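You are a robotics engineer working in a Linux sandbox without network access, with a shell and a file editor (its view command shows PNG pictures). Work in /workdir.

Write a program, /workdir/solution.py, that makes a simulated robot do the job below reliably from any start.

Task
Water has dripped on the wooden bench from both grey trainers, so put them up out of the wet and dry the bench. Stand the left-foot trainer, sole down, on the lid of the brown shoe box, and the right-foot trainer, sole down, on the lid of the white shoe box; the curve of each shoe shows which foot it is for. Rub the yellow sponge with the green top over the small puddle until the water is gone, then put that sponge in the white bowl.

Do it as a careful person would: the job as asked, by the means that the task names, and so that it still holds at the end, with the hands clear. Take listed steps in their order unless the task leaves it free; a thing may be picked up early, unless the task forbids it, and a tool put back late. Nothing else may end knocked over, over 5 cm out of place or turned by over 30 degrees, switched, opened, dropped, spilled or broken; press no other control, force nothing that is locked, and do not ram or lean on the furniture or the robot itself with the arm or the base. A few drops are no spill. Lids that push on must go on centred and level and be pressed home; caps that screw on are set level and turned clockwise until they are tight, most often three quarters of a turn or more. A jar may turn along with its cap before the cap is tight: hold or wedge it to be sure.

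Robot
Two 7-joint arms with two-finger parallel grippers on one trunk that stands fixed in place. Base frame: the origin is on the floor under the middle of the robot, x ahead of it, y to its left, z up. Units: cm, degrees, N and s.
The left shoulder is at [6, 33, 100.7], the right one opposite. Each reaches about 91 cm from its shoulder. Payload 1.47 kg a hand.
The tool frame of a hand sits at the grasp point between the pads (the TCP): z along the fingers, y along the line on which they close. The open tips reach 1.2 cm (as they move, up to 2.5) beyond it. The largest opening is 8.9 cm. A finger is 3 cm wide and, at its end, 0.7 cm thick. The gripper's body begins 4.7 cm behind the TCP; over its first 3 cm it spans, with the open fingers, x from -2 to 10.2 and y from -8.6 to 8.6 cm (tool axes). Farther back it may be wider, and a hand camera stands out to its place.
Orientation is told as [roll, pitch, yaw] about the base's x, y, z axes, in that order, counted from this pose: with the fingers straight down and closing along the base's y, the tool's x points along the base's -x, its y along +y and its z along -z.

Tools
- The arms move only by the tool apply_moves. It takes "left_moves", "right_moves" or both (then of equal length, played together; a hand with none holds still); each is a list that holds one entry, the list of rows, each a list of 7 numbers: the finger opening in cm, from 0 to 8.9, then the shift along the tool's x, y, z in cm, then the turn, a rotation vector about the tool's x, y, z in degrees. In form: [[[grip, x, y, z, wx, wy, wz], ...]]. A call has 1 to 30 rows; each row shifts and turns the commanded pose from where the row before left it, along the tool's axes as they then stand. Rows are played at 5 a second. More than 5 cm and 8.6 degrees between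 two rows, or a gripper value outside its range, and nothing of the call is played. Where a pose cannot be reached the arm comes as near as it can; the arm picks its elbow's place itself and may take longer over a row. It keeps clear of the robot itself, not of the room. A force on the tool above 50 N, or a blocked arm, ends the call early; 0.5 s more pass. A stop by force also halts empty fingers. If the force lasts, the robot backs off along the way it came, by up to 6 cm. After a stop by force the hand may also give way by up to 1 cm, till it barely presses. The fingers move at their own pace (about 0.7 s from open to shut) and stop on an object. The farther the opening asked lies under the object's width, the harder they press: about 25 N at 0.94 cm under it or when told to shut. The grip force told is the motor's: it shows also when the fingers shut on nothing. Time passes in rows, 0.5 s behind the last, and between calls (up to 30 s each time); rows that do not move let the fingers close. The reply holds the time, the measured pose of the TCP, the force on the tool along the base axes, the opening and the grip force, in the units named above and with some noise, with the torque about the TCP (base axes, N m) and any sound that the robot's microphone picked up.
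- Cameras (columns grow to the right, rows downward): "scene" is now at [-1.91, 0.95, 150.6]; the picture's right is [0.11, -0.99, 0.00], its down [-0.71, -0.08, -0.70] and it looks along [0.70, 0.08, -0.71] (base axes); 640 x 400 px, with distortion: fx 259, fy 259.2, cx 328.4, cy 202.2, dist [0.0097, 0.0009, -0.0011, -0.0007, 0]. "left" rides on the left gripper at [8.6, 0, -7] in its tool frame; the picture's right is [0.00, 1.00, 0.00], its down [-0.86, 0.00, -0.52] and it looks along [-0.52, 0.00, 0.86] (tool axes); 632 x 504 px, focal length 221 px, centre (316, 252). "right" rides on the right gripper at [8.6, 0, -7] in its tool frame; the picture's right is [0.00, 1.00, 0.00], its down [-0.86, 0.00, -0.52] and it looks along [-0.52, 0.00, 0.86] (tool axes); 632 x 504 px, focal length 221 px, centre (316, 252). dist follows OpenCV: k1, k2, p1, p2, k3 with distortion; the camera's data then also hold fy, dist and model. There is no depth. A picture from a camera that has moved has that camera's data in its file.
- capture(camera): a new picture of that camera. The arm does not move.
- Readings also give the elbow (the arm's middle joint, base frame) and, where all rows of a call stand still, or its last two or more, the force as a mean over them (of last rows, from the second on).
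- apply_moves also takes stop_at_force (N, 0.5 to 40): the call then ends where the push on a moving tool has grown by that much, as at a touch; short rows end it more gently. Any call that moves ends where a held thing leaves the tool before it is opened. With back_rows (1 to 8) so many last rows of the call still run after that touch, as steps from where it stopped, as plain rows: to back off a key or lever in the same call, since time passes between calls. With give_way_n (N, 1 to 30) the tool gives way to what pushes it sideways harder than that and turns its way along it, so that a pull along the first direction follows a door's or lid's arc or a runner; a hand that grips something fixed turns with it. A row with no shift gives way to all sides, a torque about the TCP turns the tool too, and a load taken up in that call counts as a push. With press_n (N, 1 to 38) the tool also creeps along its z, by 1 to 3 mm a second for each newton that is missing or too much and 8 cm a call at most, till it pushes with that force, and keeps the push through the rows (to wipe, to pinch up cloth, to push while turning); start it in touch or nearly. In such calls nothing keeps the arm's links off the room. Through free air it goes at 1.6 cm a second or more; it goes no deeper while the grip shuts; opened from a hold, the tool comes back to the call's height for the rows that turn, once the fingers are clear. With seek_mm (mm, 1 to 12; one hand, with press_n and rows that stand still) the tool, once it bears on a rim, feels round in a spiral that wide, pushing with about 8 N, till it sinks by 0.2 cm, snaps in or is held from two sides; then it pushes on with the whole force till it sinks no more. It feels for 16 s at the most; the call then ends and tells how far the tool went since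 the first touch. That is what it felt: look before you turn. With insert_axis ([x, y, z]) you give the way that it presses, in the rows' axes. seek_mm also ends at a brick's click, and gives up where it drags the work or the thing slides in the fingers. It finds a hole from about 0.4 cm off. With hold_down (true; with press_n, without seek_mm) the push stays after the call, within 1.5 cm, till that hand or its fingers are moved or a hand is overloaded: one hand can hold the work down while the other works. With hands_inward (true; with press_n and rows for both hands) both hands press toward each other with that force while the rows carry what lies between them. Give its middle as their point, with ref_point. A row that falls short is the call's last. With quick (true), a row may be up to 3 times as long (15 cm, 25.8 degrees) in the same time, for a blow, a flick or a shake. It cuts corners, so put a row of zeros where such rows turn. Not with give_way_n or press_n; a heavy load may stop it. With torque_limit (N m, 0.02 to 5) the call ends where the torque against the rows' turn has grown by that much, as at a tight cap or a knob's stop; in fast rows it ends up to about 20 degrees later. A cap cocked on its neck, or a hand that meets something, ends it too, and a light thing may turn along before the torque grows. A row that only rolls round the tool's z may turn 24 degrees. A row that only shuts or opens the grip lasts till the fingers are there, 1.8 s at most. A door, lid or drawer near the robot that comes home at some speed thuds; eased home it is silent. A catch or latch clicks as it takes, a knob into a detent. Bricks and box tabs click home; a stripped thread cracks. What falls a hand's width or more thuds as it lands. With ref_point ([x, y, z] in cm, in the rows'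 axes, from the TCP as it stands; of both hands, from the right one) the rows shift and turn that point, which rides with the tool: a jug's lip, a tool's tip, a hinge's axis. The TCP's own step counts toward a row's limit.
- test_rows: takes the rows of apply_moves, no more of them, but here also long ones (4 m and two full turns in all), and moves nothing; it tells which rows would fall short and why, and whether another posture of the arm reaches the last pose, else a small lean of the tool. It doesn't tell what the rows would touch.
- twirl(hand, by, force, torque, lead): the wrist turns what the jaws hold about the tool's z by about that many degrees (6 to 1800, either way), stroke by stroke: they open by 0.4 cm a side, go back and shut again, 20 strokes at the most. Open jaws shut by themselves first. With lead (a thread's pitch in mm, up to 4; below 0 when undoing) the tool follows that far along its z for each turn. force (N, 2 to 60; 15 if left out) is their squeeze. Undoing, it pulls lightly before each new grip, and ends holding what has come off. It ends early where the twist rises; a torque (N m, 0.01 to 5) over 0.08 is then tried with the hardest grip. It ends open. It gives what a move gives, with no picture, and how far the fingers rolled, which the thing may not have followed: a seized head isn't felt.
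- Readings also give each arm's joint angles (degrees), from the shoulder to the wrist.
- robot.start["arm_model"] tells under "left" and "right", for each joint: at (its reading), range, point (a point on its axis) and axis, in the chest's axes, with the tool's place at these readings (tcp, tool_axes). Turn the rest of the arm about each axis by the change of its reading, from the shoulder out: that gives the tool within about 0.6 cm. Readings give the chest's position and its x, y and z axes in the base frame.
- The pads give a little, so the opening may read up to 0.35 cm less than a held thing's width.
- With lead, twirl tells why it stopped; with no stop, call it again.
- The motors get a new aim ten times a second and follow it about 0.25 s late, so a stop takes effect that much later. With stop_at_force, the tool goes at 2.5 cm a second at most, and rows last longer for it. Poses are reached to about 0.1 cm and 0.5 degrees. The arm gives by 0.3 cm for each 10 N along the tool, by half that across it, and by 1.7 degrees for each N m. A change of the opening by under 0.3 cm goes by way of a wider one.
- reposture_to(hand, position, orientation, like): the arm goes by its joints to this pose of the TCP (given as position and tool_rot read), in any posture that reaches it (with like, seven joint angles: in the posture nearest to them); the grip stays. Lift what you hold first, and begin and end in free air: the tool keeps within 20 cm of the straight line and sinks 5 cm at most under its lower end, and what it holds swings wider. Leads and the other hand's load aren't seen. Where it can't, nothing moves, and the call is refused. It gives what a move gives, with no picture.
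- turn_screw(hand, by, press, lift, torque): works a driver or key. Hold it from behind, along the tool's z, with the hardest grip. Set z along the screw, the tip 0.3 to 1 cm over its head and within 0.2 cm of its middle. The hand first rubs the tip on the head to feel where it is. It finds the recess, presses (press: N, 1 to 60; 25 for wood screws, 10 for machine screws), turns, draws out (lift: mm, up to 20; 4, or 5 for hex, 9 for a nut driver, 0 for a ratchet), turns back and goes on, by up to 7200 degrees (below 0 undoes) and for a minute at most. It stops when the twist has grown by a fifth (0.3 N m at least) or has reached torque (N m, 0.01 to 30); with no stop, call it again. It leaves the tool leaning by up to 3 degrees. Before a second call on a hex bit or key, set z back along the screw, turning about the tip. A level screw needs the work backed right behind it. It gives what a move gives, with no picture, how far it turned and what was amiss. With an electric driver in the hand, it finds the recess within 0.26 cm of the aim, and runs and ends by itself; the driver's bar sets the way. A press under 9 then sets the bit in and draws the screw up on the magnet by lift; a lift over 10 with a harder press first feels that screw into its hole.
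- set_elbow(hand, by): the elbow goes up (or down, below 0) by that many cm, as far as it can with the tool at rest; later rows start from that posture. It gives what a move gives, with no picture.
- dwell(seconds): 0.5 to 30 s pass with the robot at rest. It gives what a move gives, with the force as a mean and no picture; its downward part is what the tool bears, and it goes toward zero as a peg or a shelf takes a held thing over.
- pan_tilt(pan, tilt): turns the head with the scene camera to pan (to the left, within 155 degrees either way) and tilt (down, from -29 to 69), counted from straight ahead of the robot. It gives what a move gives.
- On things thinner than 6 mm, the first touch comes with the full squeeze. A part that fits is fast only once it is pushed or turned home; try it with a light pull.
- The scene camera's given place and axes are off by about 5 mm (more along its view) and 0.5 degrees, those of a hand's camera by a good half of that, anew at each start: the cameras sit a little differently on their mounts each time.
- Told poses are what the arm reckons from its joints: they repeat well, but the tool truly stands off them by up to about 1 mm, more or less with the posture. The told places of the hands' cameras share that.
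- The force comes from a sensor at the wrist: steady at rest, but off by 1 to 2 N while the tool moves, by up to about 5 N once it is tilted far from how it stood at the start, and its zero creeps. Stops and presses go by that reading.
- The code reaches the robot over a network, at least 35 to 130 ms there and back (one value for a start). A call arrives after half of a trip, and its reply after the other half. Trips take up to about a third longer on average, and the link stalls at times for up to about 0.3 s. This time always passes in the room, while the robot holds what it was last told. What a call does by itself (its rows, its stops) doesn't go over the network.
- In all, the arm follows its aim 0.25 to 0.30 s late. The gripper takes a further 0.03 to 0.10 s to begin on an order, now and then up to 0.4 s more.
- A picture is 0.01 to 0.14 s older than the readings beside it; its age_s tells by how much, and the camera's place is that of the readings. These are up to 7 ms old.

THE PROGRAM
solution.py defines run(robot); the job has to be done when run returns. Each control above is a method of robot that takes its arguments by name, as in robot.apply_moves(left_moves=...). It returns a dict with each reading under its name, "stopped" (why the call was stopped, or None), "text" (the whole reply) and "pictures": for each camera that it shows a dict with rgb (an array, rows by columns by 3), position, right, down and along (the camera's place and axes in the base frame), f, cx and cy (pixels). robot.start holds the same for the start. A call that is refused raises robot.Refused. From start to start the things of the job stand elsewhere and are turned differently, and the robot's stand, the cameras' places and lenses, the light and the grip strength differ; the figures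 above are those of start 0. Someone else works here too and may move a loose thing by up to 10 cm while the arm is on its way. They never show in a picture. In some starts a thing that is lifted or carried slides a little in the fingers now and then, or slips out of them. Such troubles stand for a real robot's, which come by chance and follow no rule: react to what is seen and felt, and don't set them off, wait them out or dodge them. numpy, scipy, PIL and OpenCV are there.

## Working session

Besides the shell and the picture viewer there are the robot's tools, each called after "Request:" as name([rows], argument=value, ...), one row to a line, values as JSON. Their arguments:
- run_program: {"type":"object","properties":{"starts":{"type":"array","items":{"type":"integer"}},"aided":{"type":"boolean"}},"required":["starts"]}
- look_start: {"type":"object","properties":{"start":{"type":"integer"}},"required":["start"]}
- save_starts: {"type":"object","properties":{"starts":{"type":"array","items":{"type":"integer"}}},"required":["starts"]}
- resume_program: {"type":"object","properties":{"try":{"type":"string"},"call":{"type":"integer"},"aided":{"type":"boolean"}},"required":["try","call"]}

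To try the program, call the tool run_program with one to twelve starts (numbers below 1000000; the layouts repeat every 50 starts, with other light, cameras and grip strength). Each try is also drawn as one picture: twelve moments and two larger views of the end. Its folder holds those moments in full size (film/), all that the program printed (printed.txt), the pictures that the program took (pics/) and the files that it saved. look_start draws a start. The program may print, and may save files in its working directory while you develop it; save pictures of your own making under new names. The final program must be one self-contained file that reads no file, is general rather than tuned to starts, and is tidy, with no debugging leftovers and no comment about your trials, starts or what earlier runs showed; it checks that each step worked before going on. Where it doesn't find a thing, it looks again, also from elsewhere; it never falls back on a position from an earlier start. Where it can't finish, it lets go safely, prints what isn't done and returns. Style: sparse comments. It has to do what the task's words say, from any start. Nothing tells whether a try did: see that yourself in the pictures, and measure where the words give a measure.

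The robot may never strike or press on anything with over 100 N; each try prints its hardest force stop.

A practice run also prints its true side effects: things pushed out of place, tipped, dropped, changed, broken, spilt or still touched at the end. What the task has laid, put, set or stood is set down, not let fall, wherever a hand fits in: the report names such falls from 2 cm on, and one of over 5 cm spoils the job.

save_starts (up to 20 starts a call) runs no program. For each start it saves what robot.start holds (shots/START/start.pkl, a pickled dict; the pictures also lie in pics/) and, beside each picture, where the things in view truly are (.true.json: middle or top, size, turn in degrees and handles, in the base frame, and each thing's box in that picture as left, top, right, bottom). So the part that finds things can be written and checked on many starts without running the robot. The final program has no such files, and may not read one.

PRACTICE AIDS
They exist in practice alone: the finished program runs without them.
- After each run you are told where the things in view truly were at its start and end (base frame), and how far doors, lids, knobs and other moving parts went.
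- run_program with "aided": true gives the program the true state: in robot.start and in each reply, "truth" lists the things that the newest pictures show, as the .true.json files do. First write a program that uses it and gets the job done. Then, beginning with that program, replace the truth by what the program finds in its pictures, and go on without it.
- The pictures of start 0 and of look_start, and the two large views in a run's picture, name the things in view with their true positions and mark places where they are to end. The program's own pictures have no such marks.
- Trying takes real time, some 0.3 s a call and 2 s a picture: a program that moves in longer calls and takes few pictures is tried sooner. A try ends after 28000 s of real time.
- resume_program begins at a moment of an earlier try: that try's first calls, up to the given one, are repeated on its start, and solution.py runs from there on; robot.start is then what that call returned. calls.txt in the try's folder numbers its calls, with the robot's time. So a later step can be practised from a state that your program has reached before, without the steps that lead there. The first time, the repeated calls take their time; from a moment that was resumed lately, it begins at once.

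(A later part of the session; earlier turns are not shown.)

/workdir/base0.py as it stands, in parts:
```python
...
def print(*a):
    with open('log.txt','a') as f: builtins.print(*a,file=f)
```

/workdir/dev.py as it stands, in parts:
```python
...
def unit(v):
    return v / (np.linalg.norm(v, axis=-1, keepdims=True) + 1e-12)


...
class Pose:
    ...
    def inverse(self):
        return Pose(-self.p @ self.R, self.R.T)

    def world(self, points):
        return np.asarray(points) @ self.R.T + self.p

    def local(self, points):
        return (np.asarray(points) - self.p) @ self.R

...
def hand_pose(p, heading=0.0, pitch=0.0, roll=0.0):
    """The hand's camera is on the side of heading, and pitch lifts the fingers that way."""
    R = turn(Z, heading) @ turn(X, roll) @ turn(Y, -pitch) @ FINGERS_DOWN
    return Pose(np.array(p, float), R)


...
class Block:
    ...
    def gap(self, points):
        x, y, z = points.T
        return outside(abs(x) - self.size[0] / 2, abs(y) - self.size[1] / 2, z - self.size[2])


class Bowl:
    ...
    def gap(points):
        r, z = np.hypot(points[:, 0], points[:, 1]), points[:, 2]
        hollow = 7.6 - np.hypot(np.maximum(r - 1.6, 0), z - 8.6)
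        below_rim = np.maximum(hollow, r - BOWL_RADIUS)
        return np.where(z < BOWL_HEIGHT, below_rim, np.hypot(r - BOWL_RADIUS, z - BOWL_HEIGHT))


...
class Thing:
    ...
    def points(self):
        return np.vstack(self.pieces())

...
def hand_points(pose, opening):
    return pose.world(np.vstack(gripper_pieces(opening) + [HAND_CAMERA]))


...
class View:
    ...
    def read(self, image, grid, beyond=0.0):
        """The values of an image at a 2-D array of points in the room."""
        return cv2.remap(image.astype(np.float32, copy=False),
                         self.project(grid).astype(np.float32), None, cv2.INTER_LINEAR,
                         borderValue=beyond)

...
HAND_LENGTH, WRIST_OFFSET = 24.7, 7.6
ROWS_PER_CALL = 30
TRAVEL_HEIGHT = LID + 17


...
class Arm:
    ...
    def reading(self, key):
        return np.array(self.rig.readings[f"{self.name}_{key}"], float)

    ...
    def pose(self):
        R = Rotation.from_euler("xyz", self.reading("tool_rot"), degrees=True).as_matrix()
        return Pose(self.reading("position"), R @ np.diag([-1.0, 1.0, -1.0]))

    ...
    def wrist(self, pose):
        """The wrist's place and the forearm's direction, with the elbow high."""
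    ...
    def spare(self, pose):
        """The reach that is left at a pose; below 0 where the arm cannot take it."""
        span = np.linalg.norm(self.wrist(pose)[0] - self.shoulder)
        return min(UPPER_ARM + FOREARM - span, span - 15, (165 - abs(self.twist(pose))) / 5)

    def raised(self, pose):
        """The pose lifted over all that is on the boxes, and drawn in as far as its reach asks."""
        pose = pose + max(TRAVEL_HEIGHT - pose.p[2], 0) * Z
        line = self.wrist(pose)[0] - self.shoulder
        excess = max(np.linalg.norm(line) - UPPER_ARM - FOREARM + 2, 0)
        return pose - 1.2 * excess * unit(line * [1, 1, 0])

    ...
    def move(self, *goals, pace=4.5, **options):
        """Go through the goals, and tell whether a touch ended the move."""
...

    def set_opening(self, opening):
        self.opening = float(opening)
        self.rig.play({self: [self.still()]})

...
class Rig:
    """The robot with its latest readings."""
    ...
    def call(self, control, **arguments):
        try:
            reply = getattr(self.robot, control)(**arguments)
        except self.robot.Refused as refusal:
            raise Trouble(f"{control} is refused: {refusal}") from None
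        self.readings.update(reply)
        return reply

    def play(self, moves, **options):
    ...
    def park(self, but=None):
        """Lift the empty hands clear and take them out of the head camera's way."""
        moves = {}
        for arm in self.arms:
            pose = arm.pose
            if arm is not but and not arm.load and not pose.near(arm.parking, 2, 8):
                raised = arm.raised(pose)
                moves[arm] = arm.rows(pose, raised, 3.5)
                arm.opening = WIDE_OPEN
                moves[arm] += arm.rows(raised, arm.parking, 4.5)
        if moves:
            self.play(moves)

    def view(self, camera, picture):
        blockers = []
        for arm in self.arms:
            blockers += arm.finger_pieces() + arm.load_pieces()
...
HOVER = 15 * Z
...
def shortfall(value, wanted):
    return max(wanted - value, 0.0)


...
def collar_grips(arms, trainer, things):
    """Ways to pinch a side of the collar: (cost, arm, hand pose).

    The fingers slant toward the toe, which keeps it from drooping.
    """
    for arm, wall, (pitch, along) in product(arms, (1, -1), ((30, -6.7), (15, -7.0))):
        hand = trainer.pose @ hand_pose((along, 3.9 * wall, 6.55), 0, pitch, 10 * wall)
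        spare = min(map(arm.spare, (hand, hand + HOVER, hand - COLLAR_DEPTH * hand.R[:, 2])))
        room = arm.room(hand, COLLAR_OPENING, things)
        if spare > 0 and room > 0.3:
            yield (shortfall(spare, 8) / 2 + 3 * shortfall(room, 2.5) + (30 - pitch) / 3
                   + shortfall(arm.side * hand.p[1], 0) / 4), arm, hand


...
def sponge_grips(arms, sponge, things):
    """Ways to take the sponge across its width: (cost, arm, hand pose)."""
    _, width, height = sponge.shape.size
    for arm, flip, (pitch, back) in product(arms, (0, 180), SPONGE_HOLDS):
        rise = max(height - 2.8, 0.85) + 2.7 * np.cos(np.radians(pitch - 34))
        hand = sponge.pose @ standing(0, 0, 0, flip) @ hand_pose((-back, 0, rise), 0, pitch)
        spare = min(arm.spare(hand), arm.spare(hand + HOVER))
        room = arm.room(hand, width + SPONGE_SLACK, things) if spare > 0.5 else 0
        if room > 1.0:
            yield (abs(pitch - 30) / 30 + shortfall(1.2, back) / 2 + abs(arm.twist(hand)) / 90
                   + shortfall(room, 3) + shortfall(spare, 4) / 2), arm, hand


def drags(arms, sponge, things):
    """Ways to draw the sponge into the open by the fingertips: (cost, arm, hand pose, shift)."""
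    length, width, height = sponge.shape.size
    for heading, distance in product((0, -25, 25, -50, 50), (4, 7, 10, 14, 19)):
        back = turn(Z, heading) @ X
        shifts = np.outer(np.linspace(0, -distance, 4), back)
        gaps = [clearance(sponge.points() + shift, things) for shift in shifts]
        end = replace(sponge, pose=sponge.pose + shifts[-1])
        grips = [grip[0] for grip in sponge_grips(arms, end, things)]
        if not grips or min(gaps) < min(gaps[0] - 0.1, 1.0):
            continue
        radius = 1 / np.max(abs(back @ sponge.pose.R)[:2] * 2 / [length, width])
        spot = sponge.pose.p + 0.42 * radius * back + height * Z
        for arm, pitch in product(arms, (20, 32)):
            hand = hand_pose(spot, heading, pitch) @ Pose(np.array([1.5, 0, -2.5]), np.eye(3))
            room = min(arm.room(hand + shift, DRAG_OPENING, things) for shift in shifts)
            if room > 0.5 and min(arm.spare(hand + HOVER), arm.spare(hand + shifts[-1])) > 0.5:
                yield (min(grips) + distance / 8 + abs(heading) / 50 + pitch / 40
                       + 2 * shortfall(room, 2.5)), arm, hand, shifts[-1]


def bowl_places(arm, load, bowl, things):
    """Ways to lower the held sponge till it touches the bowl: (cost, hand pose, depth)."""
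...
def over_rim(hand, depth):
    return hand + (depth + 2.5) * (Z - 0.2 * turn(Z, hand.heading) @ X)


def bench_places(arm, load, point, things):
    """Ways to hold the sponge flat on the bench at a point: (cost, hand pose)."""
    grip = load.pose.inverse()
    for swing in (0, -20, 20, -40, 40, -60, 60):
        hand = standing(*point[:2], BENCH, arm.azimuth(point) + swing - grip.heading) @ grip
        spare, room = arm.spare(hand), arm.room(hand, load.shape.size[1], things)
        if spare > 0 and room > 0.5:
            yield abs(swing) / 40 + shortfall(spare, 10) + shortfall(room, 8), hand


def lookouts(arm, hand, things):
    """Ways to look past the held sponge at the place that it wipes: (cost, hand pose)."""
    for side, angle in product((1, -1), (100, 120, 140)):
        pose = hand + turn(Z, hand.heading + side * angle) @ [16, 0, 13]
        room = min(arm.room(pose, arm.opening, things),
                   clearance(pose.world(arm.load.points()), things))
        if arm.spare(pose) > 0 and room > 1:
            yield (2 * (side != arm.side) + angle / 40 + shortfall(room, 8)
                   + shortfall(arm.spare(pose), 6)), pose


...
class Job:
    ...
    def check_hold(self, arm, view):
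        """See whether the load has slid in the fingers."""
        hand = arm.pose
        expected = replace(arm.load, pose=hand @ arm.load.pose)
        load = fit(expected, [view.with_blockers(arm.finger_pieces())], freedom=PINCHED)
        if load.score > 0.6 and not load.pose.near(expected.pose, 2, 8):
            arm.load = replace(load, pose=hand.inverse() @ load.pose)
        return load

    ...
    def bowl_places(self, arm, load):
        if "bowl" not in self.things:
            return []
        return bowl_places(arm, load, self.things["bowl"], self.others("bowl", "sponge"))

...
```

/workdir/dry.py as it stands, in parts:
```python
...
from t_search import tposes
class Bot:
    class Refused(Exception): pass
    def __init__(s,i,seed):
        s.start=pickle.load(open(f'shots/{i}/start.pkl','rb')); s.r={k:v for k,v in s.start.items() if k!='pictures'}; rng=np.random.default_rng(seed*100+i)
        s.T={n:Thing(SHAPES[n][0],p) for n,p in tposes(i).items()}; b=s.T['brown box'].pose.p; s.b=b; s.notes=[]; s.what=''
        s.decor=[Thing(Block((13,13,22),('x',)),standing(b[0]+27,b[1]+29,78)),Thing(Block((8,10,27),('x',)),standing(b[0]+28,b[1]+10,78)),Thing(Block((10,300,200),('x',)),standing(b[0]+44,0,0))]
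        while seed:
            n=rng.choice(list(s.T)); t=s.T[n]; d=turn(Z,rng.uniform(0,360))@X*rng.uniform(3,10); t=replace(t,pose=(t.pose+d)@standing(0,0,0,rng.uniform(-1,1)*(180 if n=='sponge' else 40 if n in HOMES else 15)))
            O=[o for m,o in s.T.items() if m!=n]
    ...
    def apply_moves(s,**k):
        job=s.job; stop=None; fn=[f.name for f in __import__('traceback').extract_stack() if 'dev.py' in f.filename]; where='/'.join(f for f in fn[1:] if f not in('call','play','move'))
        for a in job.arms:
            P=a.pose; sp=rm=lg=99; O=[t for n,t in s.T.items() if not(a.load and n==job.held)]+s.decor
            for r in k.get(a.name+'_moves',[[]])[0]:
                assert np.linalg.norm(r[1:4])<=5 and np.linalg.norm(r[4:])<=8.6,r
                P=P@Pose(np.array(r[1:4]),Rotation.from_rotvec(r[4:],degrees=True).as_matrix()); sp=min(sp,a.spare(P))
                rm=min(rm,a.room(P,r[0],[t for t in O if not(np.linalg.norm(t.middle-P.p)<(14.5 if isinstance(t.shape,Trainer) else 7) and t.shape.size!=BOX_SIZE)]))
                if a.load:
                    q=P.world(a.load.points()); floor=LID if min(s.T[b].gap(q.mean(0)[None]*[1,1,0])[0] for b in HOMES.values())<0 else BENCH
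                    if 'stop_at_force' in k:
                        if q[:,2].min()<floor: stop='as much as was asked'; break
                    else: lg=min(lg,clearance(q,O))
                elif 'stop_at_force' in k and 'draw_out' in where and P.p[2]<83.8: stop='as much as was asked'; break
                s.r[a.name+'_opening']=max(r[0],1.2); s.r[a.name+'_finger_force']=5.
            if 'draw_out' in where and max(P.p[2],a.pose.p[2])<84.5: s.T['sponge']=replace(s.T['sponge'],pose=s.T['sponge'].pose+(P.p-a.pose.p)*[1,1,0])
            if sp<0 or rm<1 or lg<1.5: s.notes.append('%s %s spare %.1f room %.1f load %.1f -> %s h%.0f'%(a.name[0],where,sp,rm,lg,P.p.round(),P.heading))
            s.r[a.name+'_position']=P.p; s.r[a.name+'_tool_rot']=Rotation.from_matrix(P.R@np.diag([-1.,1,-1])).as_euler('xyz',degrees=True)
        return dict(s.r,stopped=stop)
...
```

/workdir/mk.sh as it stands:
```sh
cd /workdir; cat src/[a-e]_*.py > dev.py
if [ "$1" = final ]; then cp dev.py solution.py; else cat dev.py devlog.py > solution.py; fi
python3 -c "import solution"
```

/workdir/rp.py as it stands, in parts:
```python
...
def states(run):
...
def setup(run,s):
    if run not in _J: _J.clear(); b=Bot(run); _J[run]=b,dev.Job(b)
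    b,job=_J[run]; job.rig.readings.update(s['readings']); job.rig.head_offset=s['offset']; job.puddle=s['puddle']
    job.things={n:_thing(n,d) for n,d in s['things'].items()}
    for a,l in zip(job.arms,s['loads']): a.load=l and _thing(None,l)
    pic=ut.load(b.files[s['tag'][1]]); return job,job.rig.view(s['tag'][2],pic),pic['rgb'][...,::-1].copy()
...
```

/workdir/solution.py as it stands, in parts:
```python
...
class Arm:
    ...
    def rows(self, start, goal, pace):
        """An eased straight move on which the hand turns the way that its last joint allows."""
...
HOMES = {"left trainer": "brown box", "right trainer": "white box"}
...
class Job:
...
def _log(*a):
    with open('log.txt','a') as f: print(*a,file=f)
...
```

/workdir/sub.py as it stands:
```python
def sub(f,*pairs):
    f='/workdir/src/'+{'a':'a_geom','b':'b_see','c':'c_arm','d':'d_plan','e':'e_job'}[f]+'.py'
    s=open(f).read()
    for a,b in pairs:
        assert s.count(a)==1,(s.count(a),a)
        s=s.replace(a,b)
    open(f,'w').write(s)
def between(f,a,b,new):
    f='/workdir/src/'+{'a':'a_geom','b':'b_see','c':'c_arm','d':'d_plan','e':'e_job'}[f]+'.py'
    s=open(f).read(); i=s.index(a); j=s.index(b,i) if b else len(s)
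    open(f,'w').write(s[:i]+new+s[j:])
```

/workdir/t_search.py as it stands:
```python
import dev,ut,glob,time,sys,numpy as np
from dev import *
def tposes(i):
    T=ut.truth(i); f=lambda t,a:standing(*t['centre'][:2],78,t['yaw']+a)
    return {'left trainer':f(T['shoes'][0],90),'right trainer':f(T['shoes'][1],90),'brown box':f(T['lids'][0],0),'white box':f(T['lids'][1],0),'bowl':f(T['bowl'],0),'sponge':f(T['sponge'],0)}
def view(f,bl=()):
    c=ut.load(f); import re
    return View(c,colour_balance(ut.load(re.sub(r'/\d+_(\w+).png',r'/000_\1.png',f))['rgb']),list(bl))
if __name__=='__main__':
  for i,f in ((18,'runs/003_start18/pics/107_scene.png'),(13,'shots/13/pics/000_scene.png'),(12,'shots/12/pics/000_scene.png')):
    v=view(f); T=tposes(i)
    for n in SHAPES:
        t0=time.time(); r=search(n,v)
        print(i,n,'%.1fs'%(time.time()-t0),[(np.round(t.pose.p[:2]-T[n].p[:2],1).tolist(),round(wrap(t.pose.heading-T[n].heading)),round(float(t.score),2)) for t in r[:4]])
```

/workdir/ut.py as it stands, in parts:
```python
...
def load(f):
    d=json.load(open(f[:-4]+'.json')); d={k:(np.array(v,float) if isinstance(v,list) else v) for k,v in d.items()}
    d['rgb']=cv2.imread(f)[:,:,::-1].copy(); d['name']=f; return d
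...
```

```bash
cd /workdir && python3 - <<'E'
from sub import *
sub('c',('''ROWS_PER_CALL = 30
''','''ROWS_PER_CALL = 30
TOOL_AT_ZERO = np.diag([-1.0, 1.0, -1.0])
'''),
('R @ np.diag([-1.0, 1.0, -1.0]))','R @ TOOL_AT_ZERO)'),
('''    def raised(self, pose):''','''    def strain(self, pose):
        """A cost for a nearly straight wrist, which may flip over."""
        forearm, fingers = self.wrist(pose)[1], pose.R[:, 2]
        aside = unit(np.cross(Z, forearm))
        down = np.arctan2(fingers @ np.cross(aside, forearm), fingers @ forearm)
        return max(24 - np.degrees(down + 0.3 * abs(fingers @ aside)), 0) / 8

    def raised(self, pose):'''),
('''    def set_opening(self, opening):''','''    def right_wrist(self):
        """Bring a wrist that has flipped over back into its first posture, at the parking place."""
        if self.reading("joint angles")[5] < 0:
            angles = Rotation.from_matrix(self.parking.R @ TOOL_AT_ZERO).as_euler("xyz", True)
            self.rig.call("reposture_to", hand=self.name, position=self.parking.p.tolist(),
                          orientation=angles.tolist(),
                          like=list(self.rig.robot.start[f"{self.name}_joint angles"]))

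    def set_opening(self, opening):'''.replace('right_wrist','unflip_wrist')),
('''            self.play(moves)

''','''            self.play(moves)
        for arm in moves:
            arm.unflip_wrist()

'''))
sub('d',('''                   + shortfall(arm.side * hand.p[1], 0) / 4), arm, hand''','''                   + shortfall(arm.side * hand.p[1], 0) / 4 + arm.strain(hand)), arm, hand'''),
('''                   + shortfall(room, 3) + shortfall(spare, 4) / 2), arm, hand''','''                   + shortfall(room, 3) + shortfall(spare, 4) / 2 + arm.strain(hand)), arm, hand'''),
('''                       + 2 * shortfall(room, 2.5)), arm, hand, shifts[-1]''','''                       + 2 * shortfall(room, 2.5) + arm.strain(last)), arm, hand, shifts[-1]'''),
('''            if room > 0.5 and min(arm.spare(hand + HOVER), arm.spare(hand + shifts[-1])) > 0.5:''','''            last = hand + shifts[-1]
            if room > 0.5 and min(arm.spare(hand + HOVER), arm.spare(last)) > 0.5:'''),
('''    for swing in (0, -20, 20, -40, 40, -60, 60):''','''    for swing in range(-105, 106, 15):'''),
('''            yield abs(swing) / 40 + shortfall(spare, 10) + shortfall(room, 8), hand''','''            yield (abs(swing) / 60 + shortfall(spare, 10) + shortfall(room, 8)
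                   + 2 * arm.strain(hand)), hand'''),
('''                   + shortfall(arm.spare(pose), 6)), pose''','''                   + shortfall(arm.spare(pose), 6) + arm.strain(pose)), pose'''))
sub('e',("expected.pose, 2, 8)","expected.pose, 3, 14)"))
s=open('dry.py').read()
s=s.replace("sp=rm=lg=99;","sp=rm=lg=99; sn=0;").replace("sp=min(sp,a.spare(P))","sp=min(sp,a.spare(P)); sn=max(sn,a.strain(P))").replace("if sp<0 or rm<1 or lg<1.5:","if sp<0 or rm<1 or lg<1.5 or sn>1.5 or (VERB and 'press_n' in k and a.load):").replace("load %.1f -> %s h%.0f'%(a.name[0],where,sp,rm,lg,","load %.1f bend %.0f -> %s h%.0f'%(a.name[0],where.replace('attempt/',''),sp,rm,lg,24-8*sn,").replace("class Bot:","VERB=len(sys.argv)>3\nclass Bot:")
open('dry.py','w').write(s)
E
sh mk.sh && timeout 500 python3 dry.py '[0]' 'range(20)' v 2>&1 | cut -c1-130 | awk '!(/wipe spare/ && seen[$1 $NF $(NF-1)]++)' | tail -70
python3 - <<'E'
import pickle,glob,numpy as np
for f in sorted(glob.glob('/workdir/runs/01[35]*/rec.pkl')):
    st,rec=pickle.load(open(f,'rb'))
    for i,(c,k,r) in enumerate(rec):
        if k.get('stop_at_force')==2.5:
            z=[[t['centre'][2] for t in rec[j][2]['truth'] if t['name']=='sponge'][0] for j in(i,i+2)]; print(f[14:-8],round(z[0]-z[1],1),'T' if r['stopped'] else '',end='; ')
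E
```

```text
0 0  
   l dry_bench/wipe spare 14.4 room 6.1 load 9.4 bend 24 -> [56.  2. 81.] h-91 x1
0 1  
   l dry_bench/wipe spare 12.0 room 3.9 load 8.8 bend 24 -> [50. -8. 81.] h-102 x1
0 2  
   l dry_bench/wipe spare 16.9 room 4.0 load 9.9 bend 24 -> [45. -3. 81.] h-101 x1
0 3  
   r dry_bench/wipe spare 16.7 room 9.7 load 8.4 bend 23 -> [55. -2. 81.] h-29 x1
0 4  
   r dry_bench/wipe spare 14.1 room 9.5 load 8.7 bend 24 -> [60. -2. 81.] h-31 x1
0 5  
   r dry_bench/wipe spare 11.9 room 9.8 load 8.3 bend 24 -> [60.  4. 81.] h-27 x1
0 6  
   l dry_bench/wipe spare 9.9 room 3.0 load 8.8 bend 20 -> [40.  0. 81.] h-105 x1
0 7  
   r dry_bench/wipe/travel spare 6.1 room 3.9 load 0.8 bend 24 -> [ 43. -13.  95.] h-27 x1
0 8  
0 9  
   r dry_bench/wipe spare 17.6 room 8.8 load 8.5 bend 19 -> [53. -1. 81.] h-14 x1
0 10  
   l dry_bench/take_sponge/pick spare 13.1 room 3.0 load 99.0 bend 6 -> [44. 10. 86.] h-5 x1
   l dry_bench/take_sponge/pick/feel spare 13.1 room 5.4 load 99.0 bend -1 -> [44. 10. 82.] h-5 x1
   l dry_bench/take_sponge/pick/take/set_opening spare 14.2 room 5.6 load 99.0 bend -1 -> [44. 10. 82.] h-5 x1
   l dry_bench/wipe/travel spare 6.2 room 5.6 load 2.6 bend 2 -> [24. 18. 95.] h-105 x1
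0 11  
   l dry_bench/wipe spare 16.5 room 6.2 load 8.6 bend 22 -> [51. -3. 81.] h-83 x1
0 12  
   r dry_bench/wipe spare 16.0 room 7.4 load 7.9 bend 21 -> [45.  1. 81.] h20 x1
0 13  
   r survey/park spare -0.2 room 25.6 load 99.0 bend 24 -> [ 31. -52. 120.] h-46 x1
   l dry_bench/take_sponge/draw_out_sponge spare 4.5 room 0.9 load 99.0 bend 24 -> [ 51. -22.  84.] h-0 x1
   l dry_bench/wipe spare 17.4 room 6.9 load 9.4 bend 22 -> [46. -8. 81.] h-90 x1
0 14  
0 15  
   r dry_bench/wipe/travel spare 15.5 room 3.5 load 1.2 bend 18 -> [ 44. -16.  94.] h-9 x1
   r dry_bench/wipe spare 17.8 room 8.7 load 9.0 bend 21 -> [52. -1. 81.] h-9 x1
0 16  
   l dry_bench/wipe spare 14.9 room 6.4 load 8.3 bend 22 -> [61.  3. 81.] h-76 x1
0 17  
   r dry_bench/wipe spare 15.9 room 8.9 load 8.3 bend 21 -> [59. -1. 81.] h-16 x1
0 18  
0 19  
   l dry_bench/wipe spare 17.2 room 6.9 load 10.2 bend 21 -> [45.  3. 81.] h-45 x1
013_start119 1.6 ; 013_start53 0.2 ; 013_start55 0.3 ; 013_start57 0.4 ; 013_start58 0.3 ; 013_start59 0.1 ; 013_start61 2.0 ; 013_start62 0.0 ; 013_start63 0.2 ; 015_start102 1.0 ; 015_start106 0.1 ; 015_start110 0.4 ; 015_start117 0.2 ; 015_start150 0.0 ; 015_start151 0.2 ; 015_start153 0.1 ; 015_start155 0.6 ; 015_start157 0.4 ; 015_start159 0.5 ; 015_start163 0.2 ; 015_start169 2.0 ; 
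```

```bash
cd /workdir && python3 - <<'E'
from sub import *
sub('d',("shortfall(spare, 10) + shortfall(room, 8)\n","shortfall(spare, 10) + shortfall(room, 13) ** 2 / 12\n"))
E
sh mk.sh; cat t_bowl.py | head -30; python3 - <<'E'
from rp import *
from dev import *
run='015_start169'
s=[s for s in states(run) if s['tag'][0]==89][-1]; job,v,im=setup(run,s); arm=job.arms[1]; bowl=job.things['bowl']
print(arm.load.pose.inverse().p)
for c,h,d in sorted(job.bowl_places(arm,arm.load),key=lambda o:o[0])[:8]:
    f=hand_points(h,7.4); g=bowl.gap(f)
    print(round(c,1),h.p.round(1),round(h.heading),round(180-h.tilt),'sponge',h.world(arm.load.middle).round(1),'gap',bowl.gap(h.world(arm.load.points())).min().round(1),'fing',g.min().round(1),h.local(f[g.argmin()]).round(1),'spare',round(arm.spare(h),1),round(arm.spare(over_rim(h,d)),1))
E
```

```text
from rp import *
from dev import *
for run in sys.argv[1:]:
    s=[s for s in states(run) if s['name']=='bowl' and s['tag'][2]!='scene'][-1]
    job,v,im=setup(run,s); sp=Thing(SHAPES['sponge'][0],standing(0,0,0)); print(run,job.things['bowl'].pose.p.round(1))
    for a in job.arms:
        for pitch,back in SPONGE_HOLDS[1:]:
            rise=.85+2.7*np.cos(np.radians(pitch-34)); load=replace(sp,pose=hand_pose((-back,0,rise),0,pitch).inverse())
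            o=sorted(job.bowl_places(a,load),key=lambda o:o[0])[:1]
            for c,h,d in o: print(' ',a.name,pitch,back,'cost %.1f'%c,h.p.round(1),'h%.0f p%.0f'%(h.heading,180-h.tilt),'mid',h.world(load.middle).round(1),'spare %.1f room %.1f'%(a.spare(h),a.room(h,7.4,job.others('bowl'))))
[2.80179239 0.0235056  3.67      ]
5.5 [84.1 -4.4 86.4] 7 38 sponge [87.1 -4.  84.5] gap -0.0 fing 0.4 [-1.5  5.1 -0.5] spare 2.5 3.3
5.7 [84.3 -4.3 86.4] 7 32 sponge [87.1 -4.  84.3] gap -0.0 fing 0.7 [-1.5  5.1 -0.5] spare 0.6 1.2
5.9 [84.6 -5.4 86.4] 19 32 sponge [87.2 -4.5 84.3] gap -0.0 fing 0.7 [-1.5  5.1 -0.5] spare 1.1 1.7
5.9 [85.5 -5.1 85.3] 19 32 sponge [88.1 -4.2 83.2] gap -0.0 fing 0.8 [-1.5  5.1 -1.6] spare 0.2 1.1
6.7 [85.  -4.2 85.3] 7 38 sponge [88.  -3.9 83.5] gap -0.0 fing 0.5 [-1.5  5.1 -1.6] spare 1.6 2.6
8.1 [85.1 -6.5 86.4] 31 32 sponge [87.5 -5.  84.3] gap -0.0 fing 0.7 [-1.5  5.1 -0.5] spare 0.6 1.2
```

```bash
cd /workdir && sh mk.sh && cat dev.py > solution.py && cat >> solution.py <<'E'

def run(robot):
    robot.start.setdefault('pictures',{})
    rig=Rig(robot); a=rig.arms[1]
    robot.start['right_joint angles']=[62.8, -18.0, -22.7, 94.7, -7.0, 102.0, -140.3]
    print(a.reading('joint angles'),a.pose.p)
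    rig.park()
    print(a.reading('joint angles'),a.pose.p,a.pose.heading,rig.readings['time_s'],rig.readings['text'][-300:])
E
```

```text
(no output)
```

Request:
resume_program(try="015_start106", call=66)

```text
start 106: the program crashed; ended at 148 s after 2 calls; force stops 0; side effects: none; picture: runs/016_start106/film.png
truly, at the start (base frame, cm): trainer middle [32.6, 45.0, 83.8], turned -6.0 degrees; box lid middle [62.0, 31.0, 88.2], turned -90.0 degrees; trainer middle [31.8, -34.2, 83.8], turned 171.0 degrees; box lid middle [62.0, -23.0, 88.2], turned -90.0 degrees; sponge middle [45.5, 6.4, 79.6]; serving bowl middle [83.3, -1.2, 82.0], turned -97.0 degrees; shoelace middle [32.8, 46.6, 84.9]; shoelace middle [31.3, -39.4, 83.9]; shoe box middle [62.0, -23.0, 83.8], turned -90.0 degrees
truly, at the end (base frame, cm): trainer middle [63.1, 30.9, 95.9], turned -178.0 degrees; box lid middle [62.0, 31.0, 88.2], turned -90.0 degrees; trainer middle [62.2, -23.1, 95.7], turned 0.0 degrees; box lid middle [62.0, -23.0, 88.1], turned -90.0 degrees; sponge middle [35.4, 4.1, 79.6]; serving bowl middle [83.3, -1.2, 82.0], turned -97.0 degrees; nail brush middle [35.0, 75.0, 79.7], turned -90.0 degrees; lid of the brown polish middle [53.0, -53.0, 79.6], turned -80.0 degrees
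truly, parts that move: left drawer of the bench slides from 0 (shut) to 360 (open) mm: 0 at the start, 0 to 0 on the way, 0 at the end; middle drawer of the bench slides from 0 (shut) to 360 (open) mm: 0 at the start, 0 to 0 on the way, 0 at the end; spray bottle trigger turns from 0 (shut) to 20 (open) degrees: -0 at the start, -0 to -0 on the way, -0 at the end; right drawer of the bench slides from 0 (shut) to 360 (open) mm: 0 at the start, 0 to 0 on the way, 0 at the end
[ -11.    -7.8  -16.5   88.6  175.6  -94.6 -150. ] [ 29.95 -48.26 118.18]
Traceback (most recent call last):
  File "solution.py", line 1395, in run
    rig.park()
    ~~~~~~~~^^
  File "solution.py", line 806, in park
    arm.unflip_wrist()
    ~~~~~~~~~~~~~~~~^^
  File "solution.py", line 730, in unflip_wrist
    self.rig.call("reposture_to", hand=self.name, position=self.parking.p.tolist(),
    ~~~~~~~~~~~~~^^^^^^^^^^^^^^^^^^^^^^^^^^^^^^^^^^^^^^^^^^^^^^^^^^^^^^^^^^^^^^^^^^
  File "solution.py", line 772, in call
    raise Trouble(f"{control} is refused: {refusal}") from None
<run_path>.Trouble: reposture_to is refused: it found no way there; nothing moved
```

```bash
cd /workdir && python3 - <<'E'
from sub import *
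between('c','    def unflip_wrist','    def set_opening','''    def unflip_wrist(self):
        """Turn a wrist that has flipped over back, stretched out high over the bench."""
        if self.reading("joint angles")[5] < 0:
            pose = hand_pose((62, 42 * self.side, 122), 10 * self.side, 55)
            self.move(pose)
            angles = Rotation.from_matrix(pose.R @ TOOL_AT_ZERO).as_euler("xyz", degrees=True)
            self.rig.call("reposture_to", hand=self.name, position=pose.p.tolist(),
                          orientation=angles.tolist(), like=[0, -20, -20, 120, 0, 40, 45])
            self.move(self.parking)

''')
E
sh mk.sh && cat dev.py > solution.py && cat >> solution.py <<'E'

_c=Rig.call
def c(s,n,**k):
    r=_c(s,n,**k); a=s.arms[1]; print(n,a.reading('joint angles'),a.pose.p,round(a.pose.heading),r['time_s'],[l[:150] for l in r['text'].split('\n') if 'reach' in l]); return r
Rig.call=c
def run(robot):
    robot.start.setdefault('pictures',{})
    rig=Rig(robot); rig.park()
E
```

```text
(no output)
```

Request:
resume_program(try="015_start106", call=66)

```text
start 106: the program ran to its end; ended at 161 s after 4 calls; force stops 0; side effects: none; picture: runs/017_start106/film.png
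truly, at the start (base frame, cm): trainer middle [32.6, 45.0, 83.8], turned -6.0 degrees; box lid middle [62.0, 31.0, 88.2], turned -90.0 degrees; trainer middle [31.8, -34.2, 83.8], turned 171.0 degrees; box lid middle [62.0, -23.0, 88.2], turned -90.0 degrees; sponge middle [45.5, 6.4, 79.6]; serving bowl middle [83.3, -1.2, 82.0], turned -97.0 degrees; shoelace middle [32.8, 46.6, 84.9]; shoelace middle [31.3, -39.4, 83.9]; shoe box middle [62.0, -23.0, 83.8], turned -90.0 degrees
truly, at the end (base frame, cm): trainer middle [63.1, 30.9, 95.9], turned -178.0 degrees; box lid middle [62.0, 31.0, 88.2], turned -90.0 degrees; trainer middle [62.2, -23.1, 95.7], turned 0.0 degrees; box lid middle [62.0, -23.0, 88.1], turned -90.0 degrees; sponge middle [35.4, 4.1, 79.6]; serving bowl middle [83.3, -1.2, 82.0], turned -97.0 degrees; nail brush middle [35.0, 75.0, 79.7], turned -90.0 degrees
apply_moves [ -11.5   -7.4  -17.4   88.3  175.5  -94.6 -149.6] [ 29.76 -48.91 118.14] -60 147.5 ['right hand out of reach, approached as far as the arm can: row 3 (row 3: joint 5, 6 at its end (1 is at the shoulder); short by 0.7 cm and 2.0 degrees']
apply_moves [ -13.     5.9    5.4   75.3  176.5  -44.  -176.3] [ 61.95 -42.01 121.92] -11 151.5 []
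reposture_to [ 27.5 -19.2 -32.8 118.3 -27.3  24.3  20.2] [ 61.9  -42.05 122.03] -10 156.2 []
apply_moves [  4.3 -29.3 -30.7  99.8 -15.2 105.6  47.9] [ 29.12 -55.89 120.07] -75 160.8 []
```

```bash
cd /workdir && cat > devdrop.py <<'E'

# ---- development: emulated slips
_D={}; _rng=None; _c2=Rig.call; _ji=Job.__init__
def _ji2(self,robot):
    global _rng,_JOB
    _ji(self,robot); _JOB=self; _rng=np.random.default_rng(int(robot.start['pictures']['scene']['rgb'].sum()))
Job.__init__=_ji2
def _c3(self,control,**k):
    for a in self.arms:
        key=a.name+'_moves'
        if key in k and a.load and len(k)==1:
            n=_JOB.held; left=_D.setdefault(n,int(_rng.integers(5,34 if n in HOMES else 50))); rows=k[key][0]
            if 0<=left<len(rows):
                o=2.4 if n in HOMES else 7.2; _log('DROP',n,'row',left,'of',len(rows))
                k[key]=[(rows[:left]+[[o]+r[1:] for r in rows[left:left+4]]+[[o,0,0,0,0,0,0]]*2)[:30]]
            _D[n]=left-len(rows)
    return _c2(self,control,**k)
Rig.call=_c3
E
sh mk.sh && cat devdrop.py >> solution.py && python3 -c "import solution"
```

```text
(no output)
```

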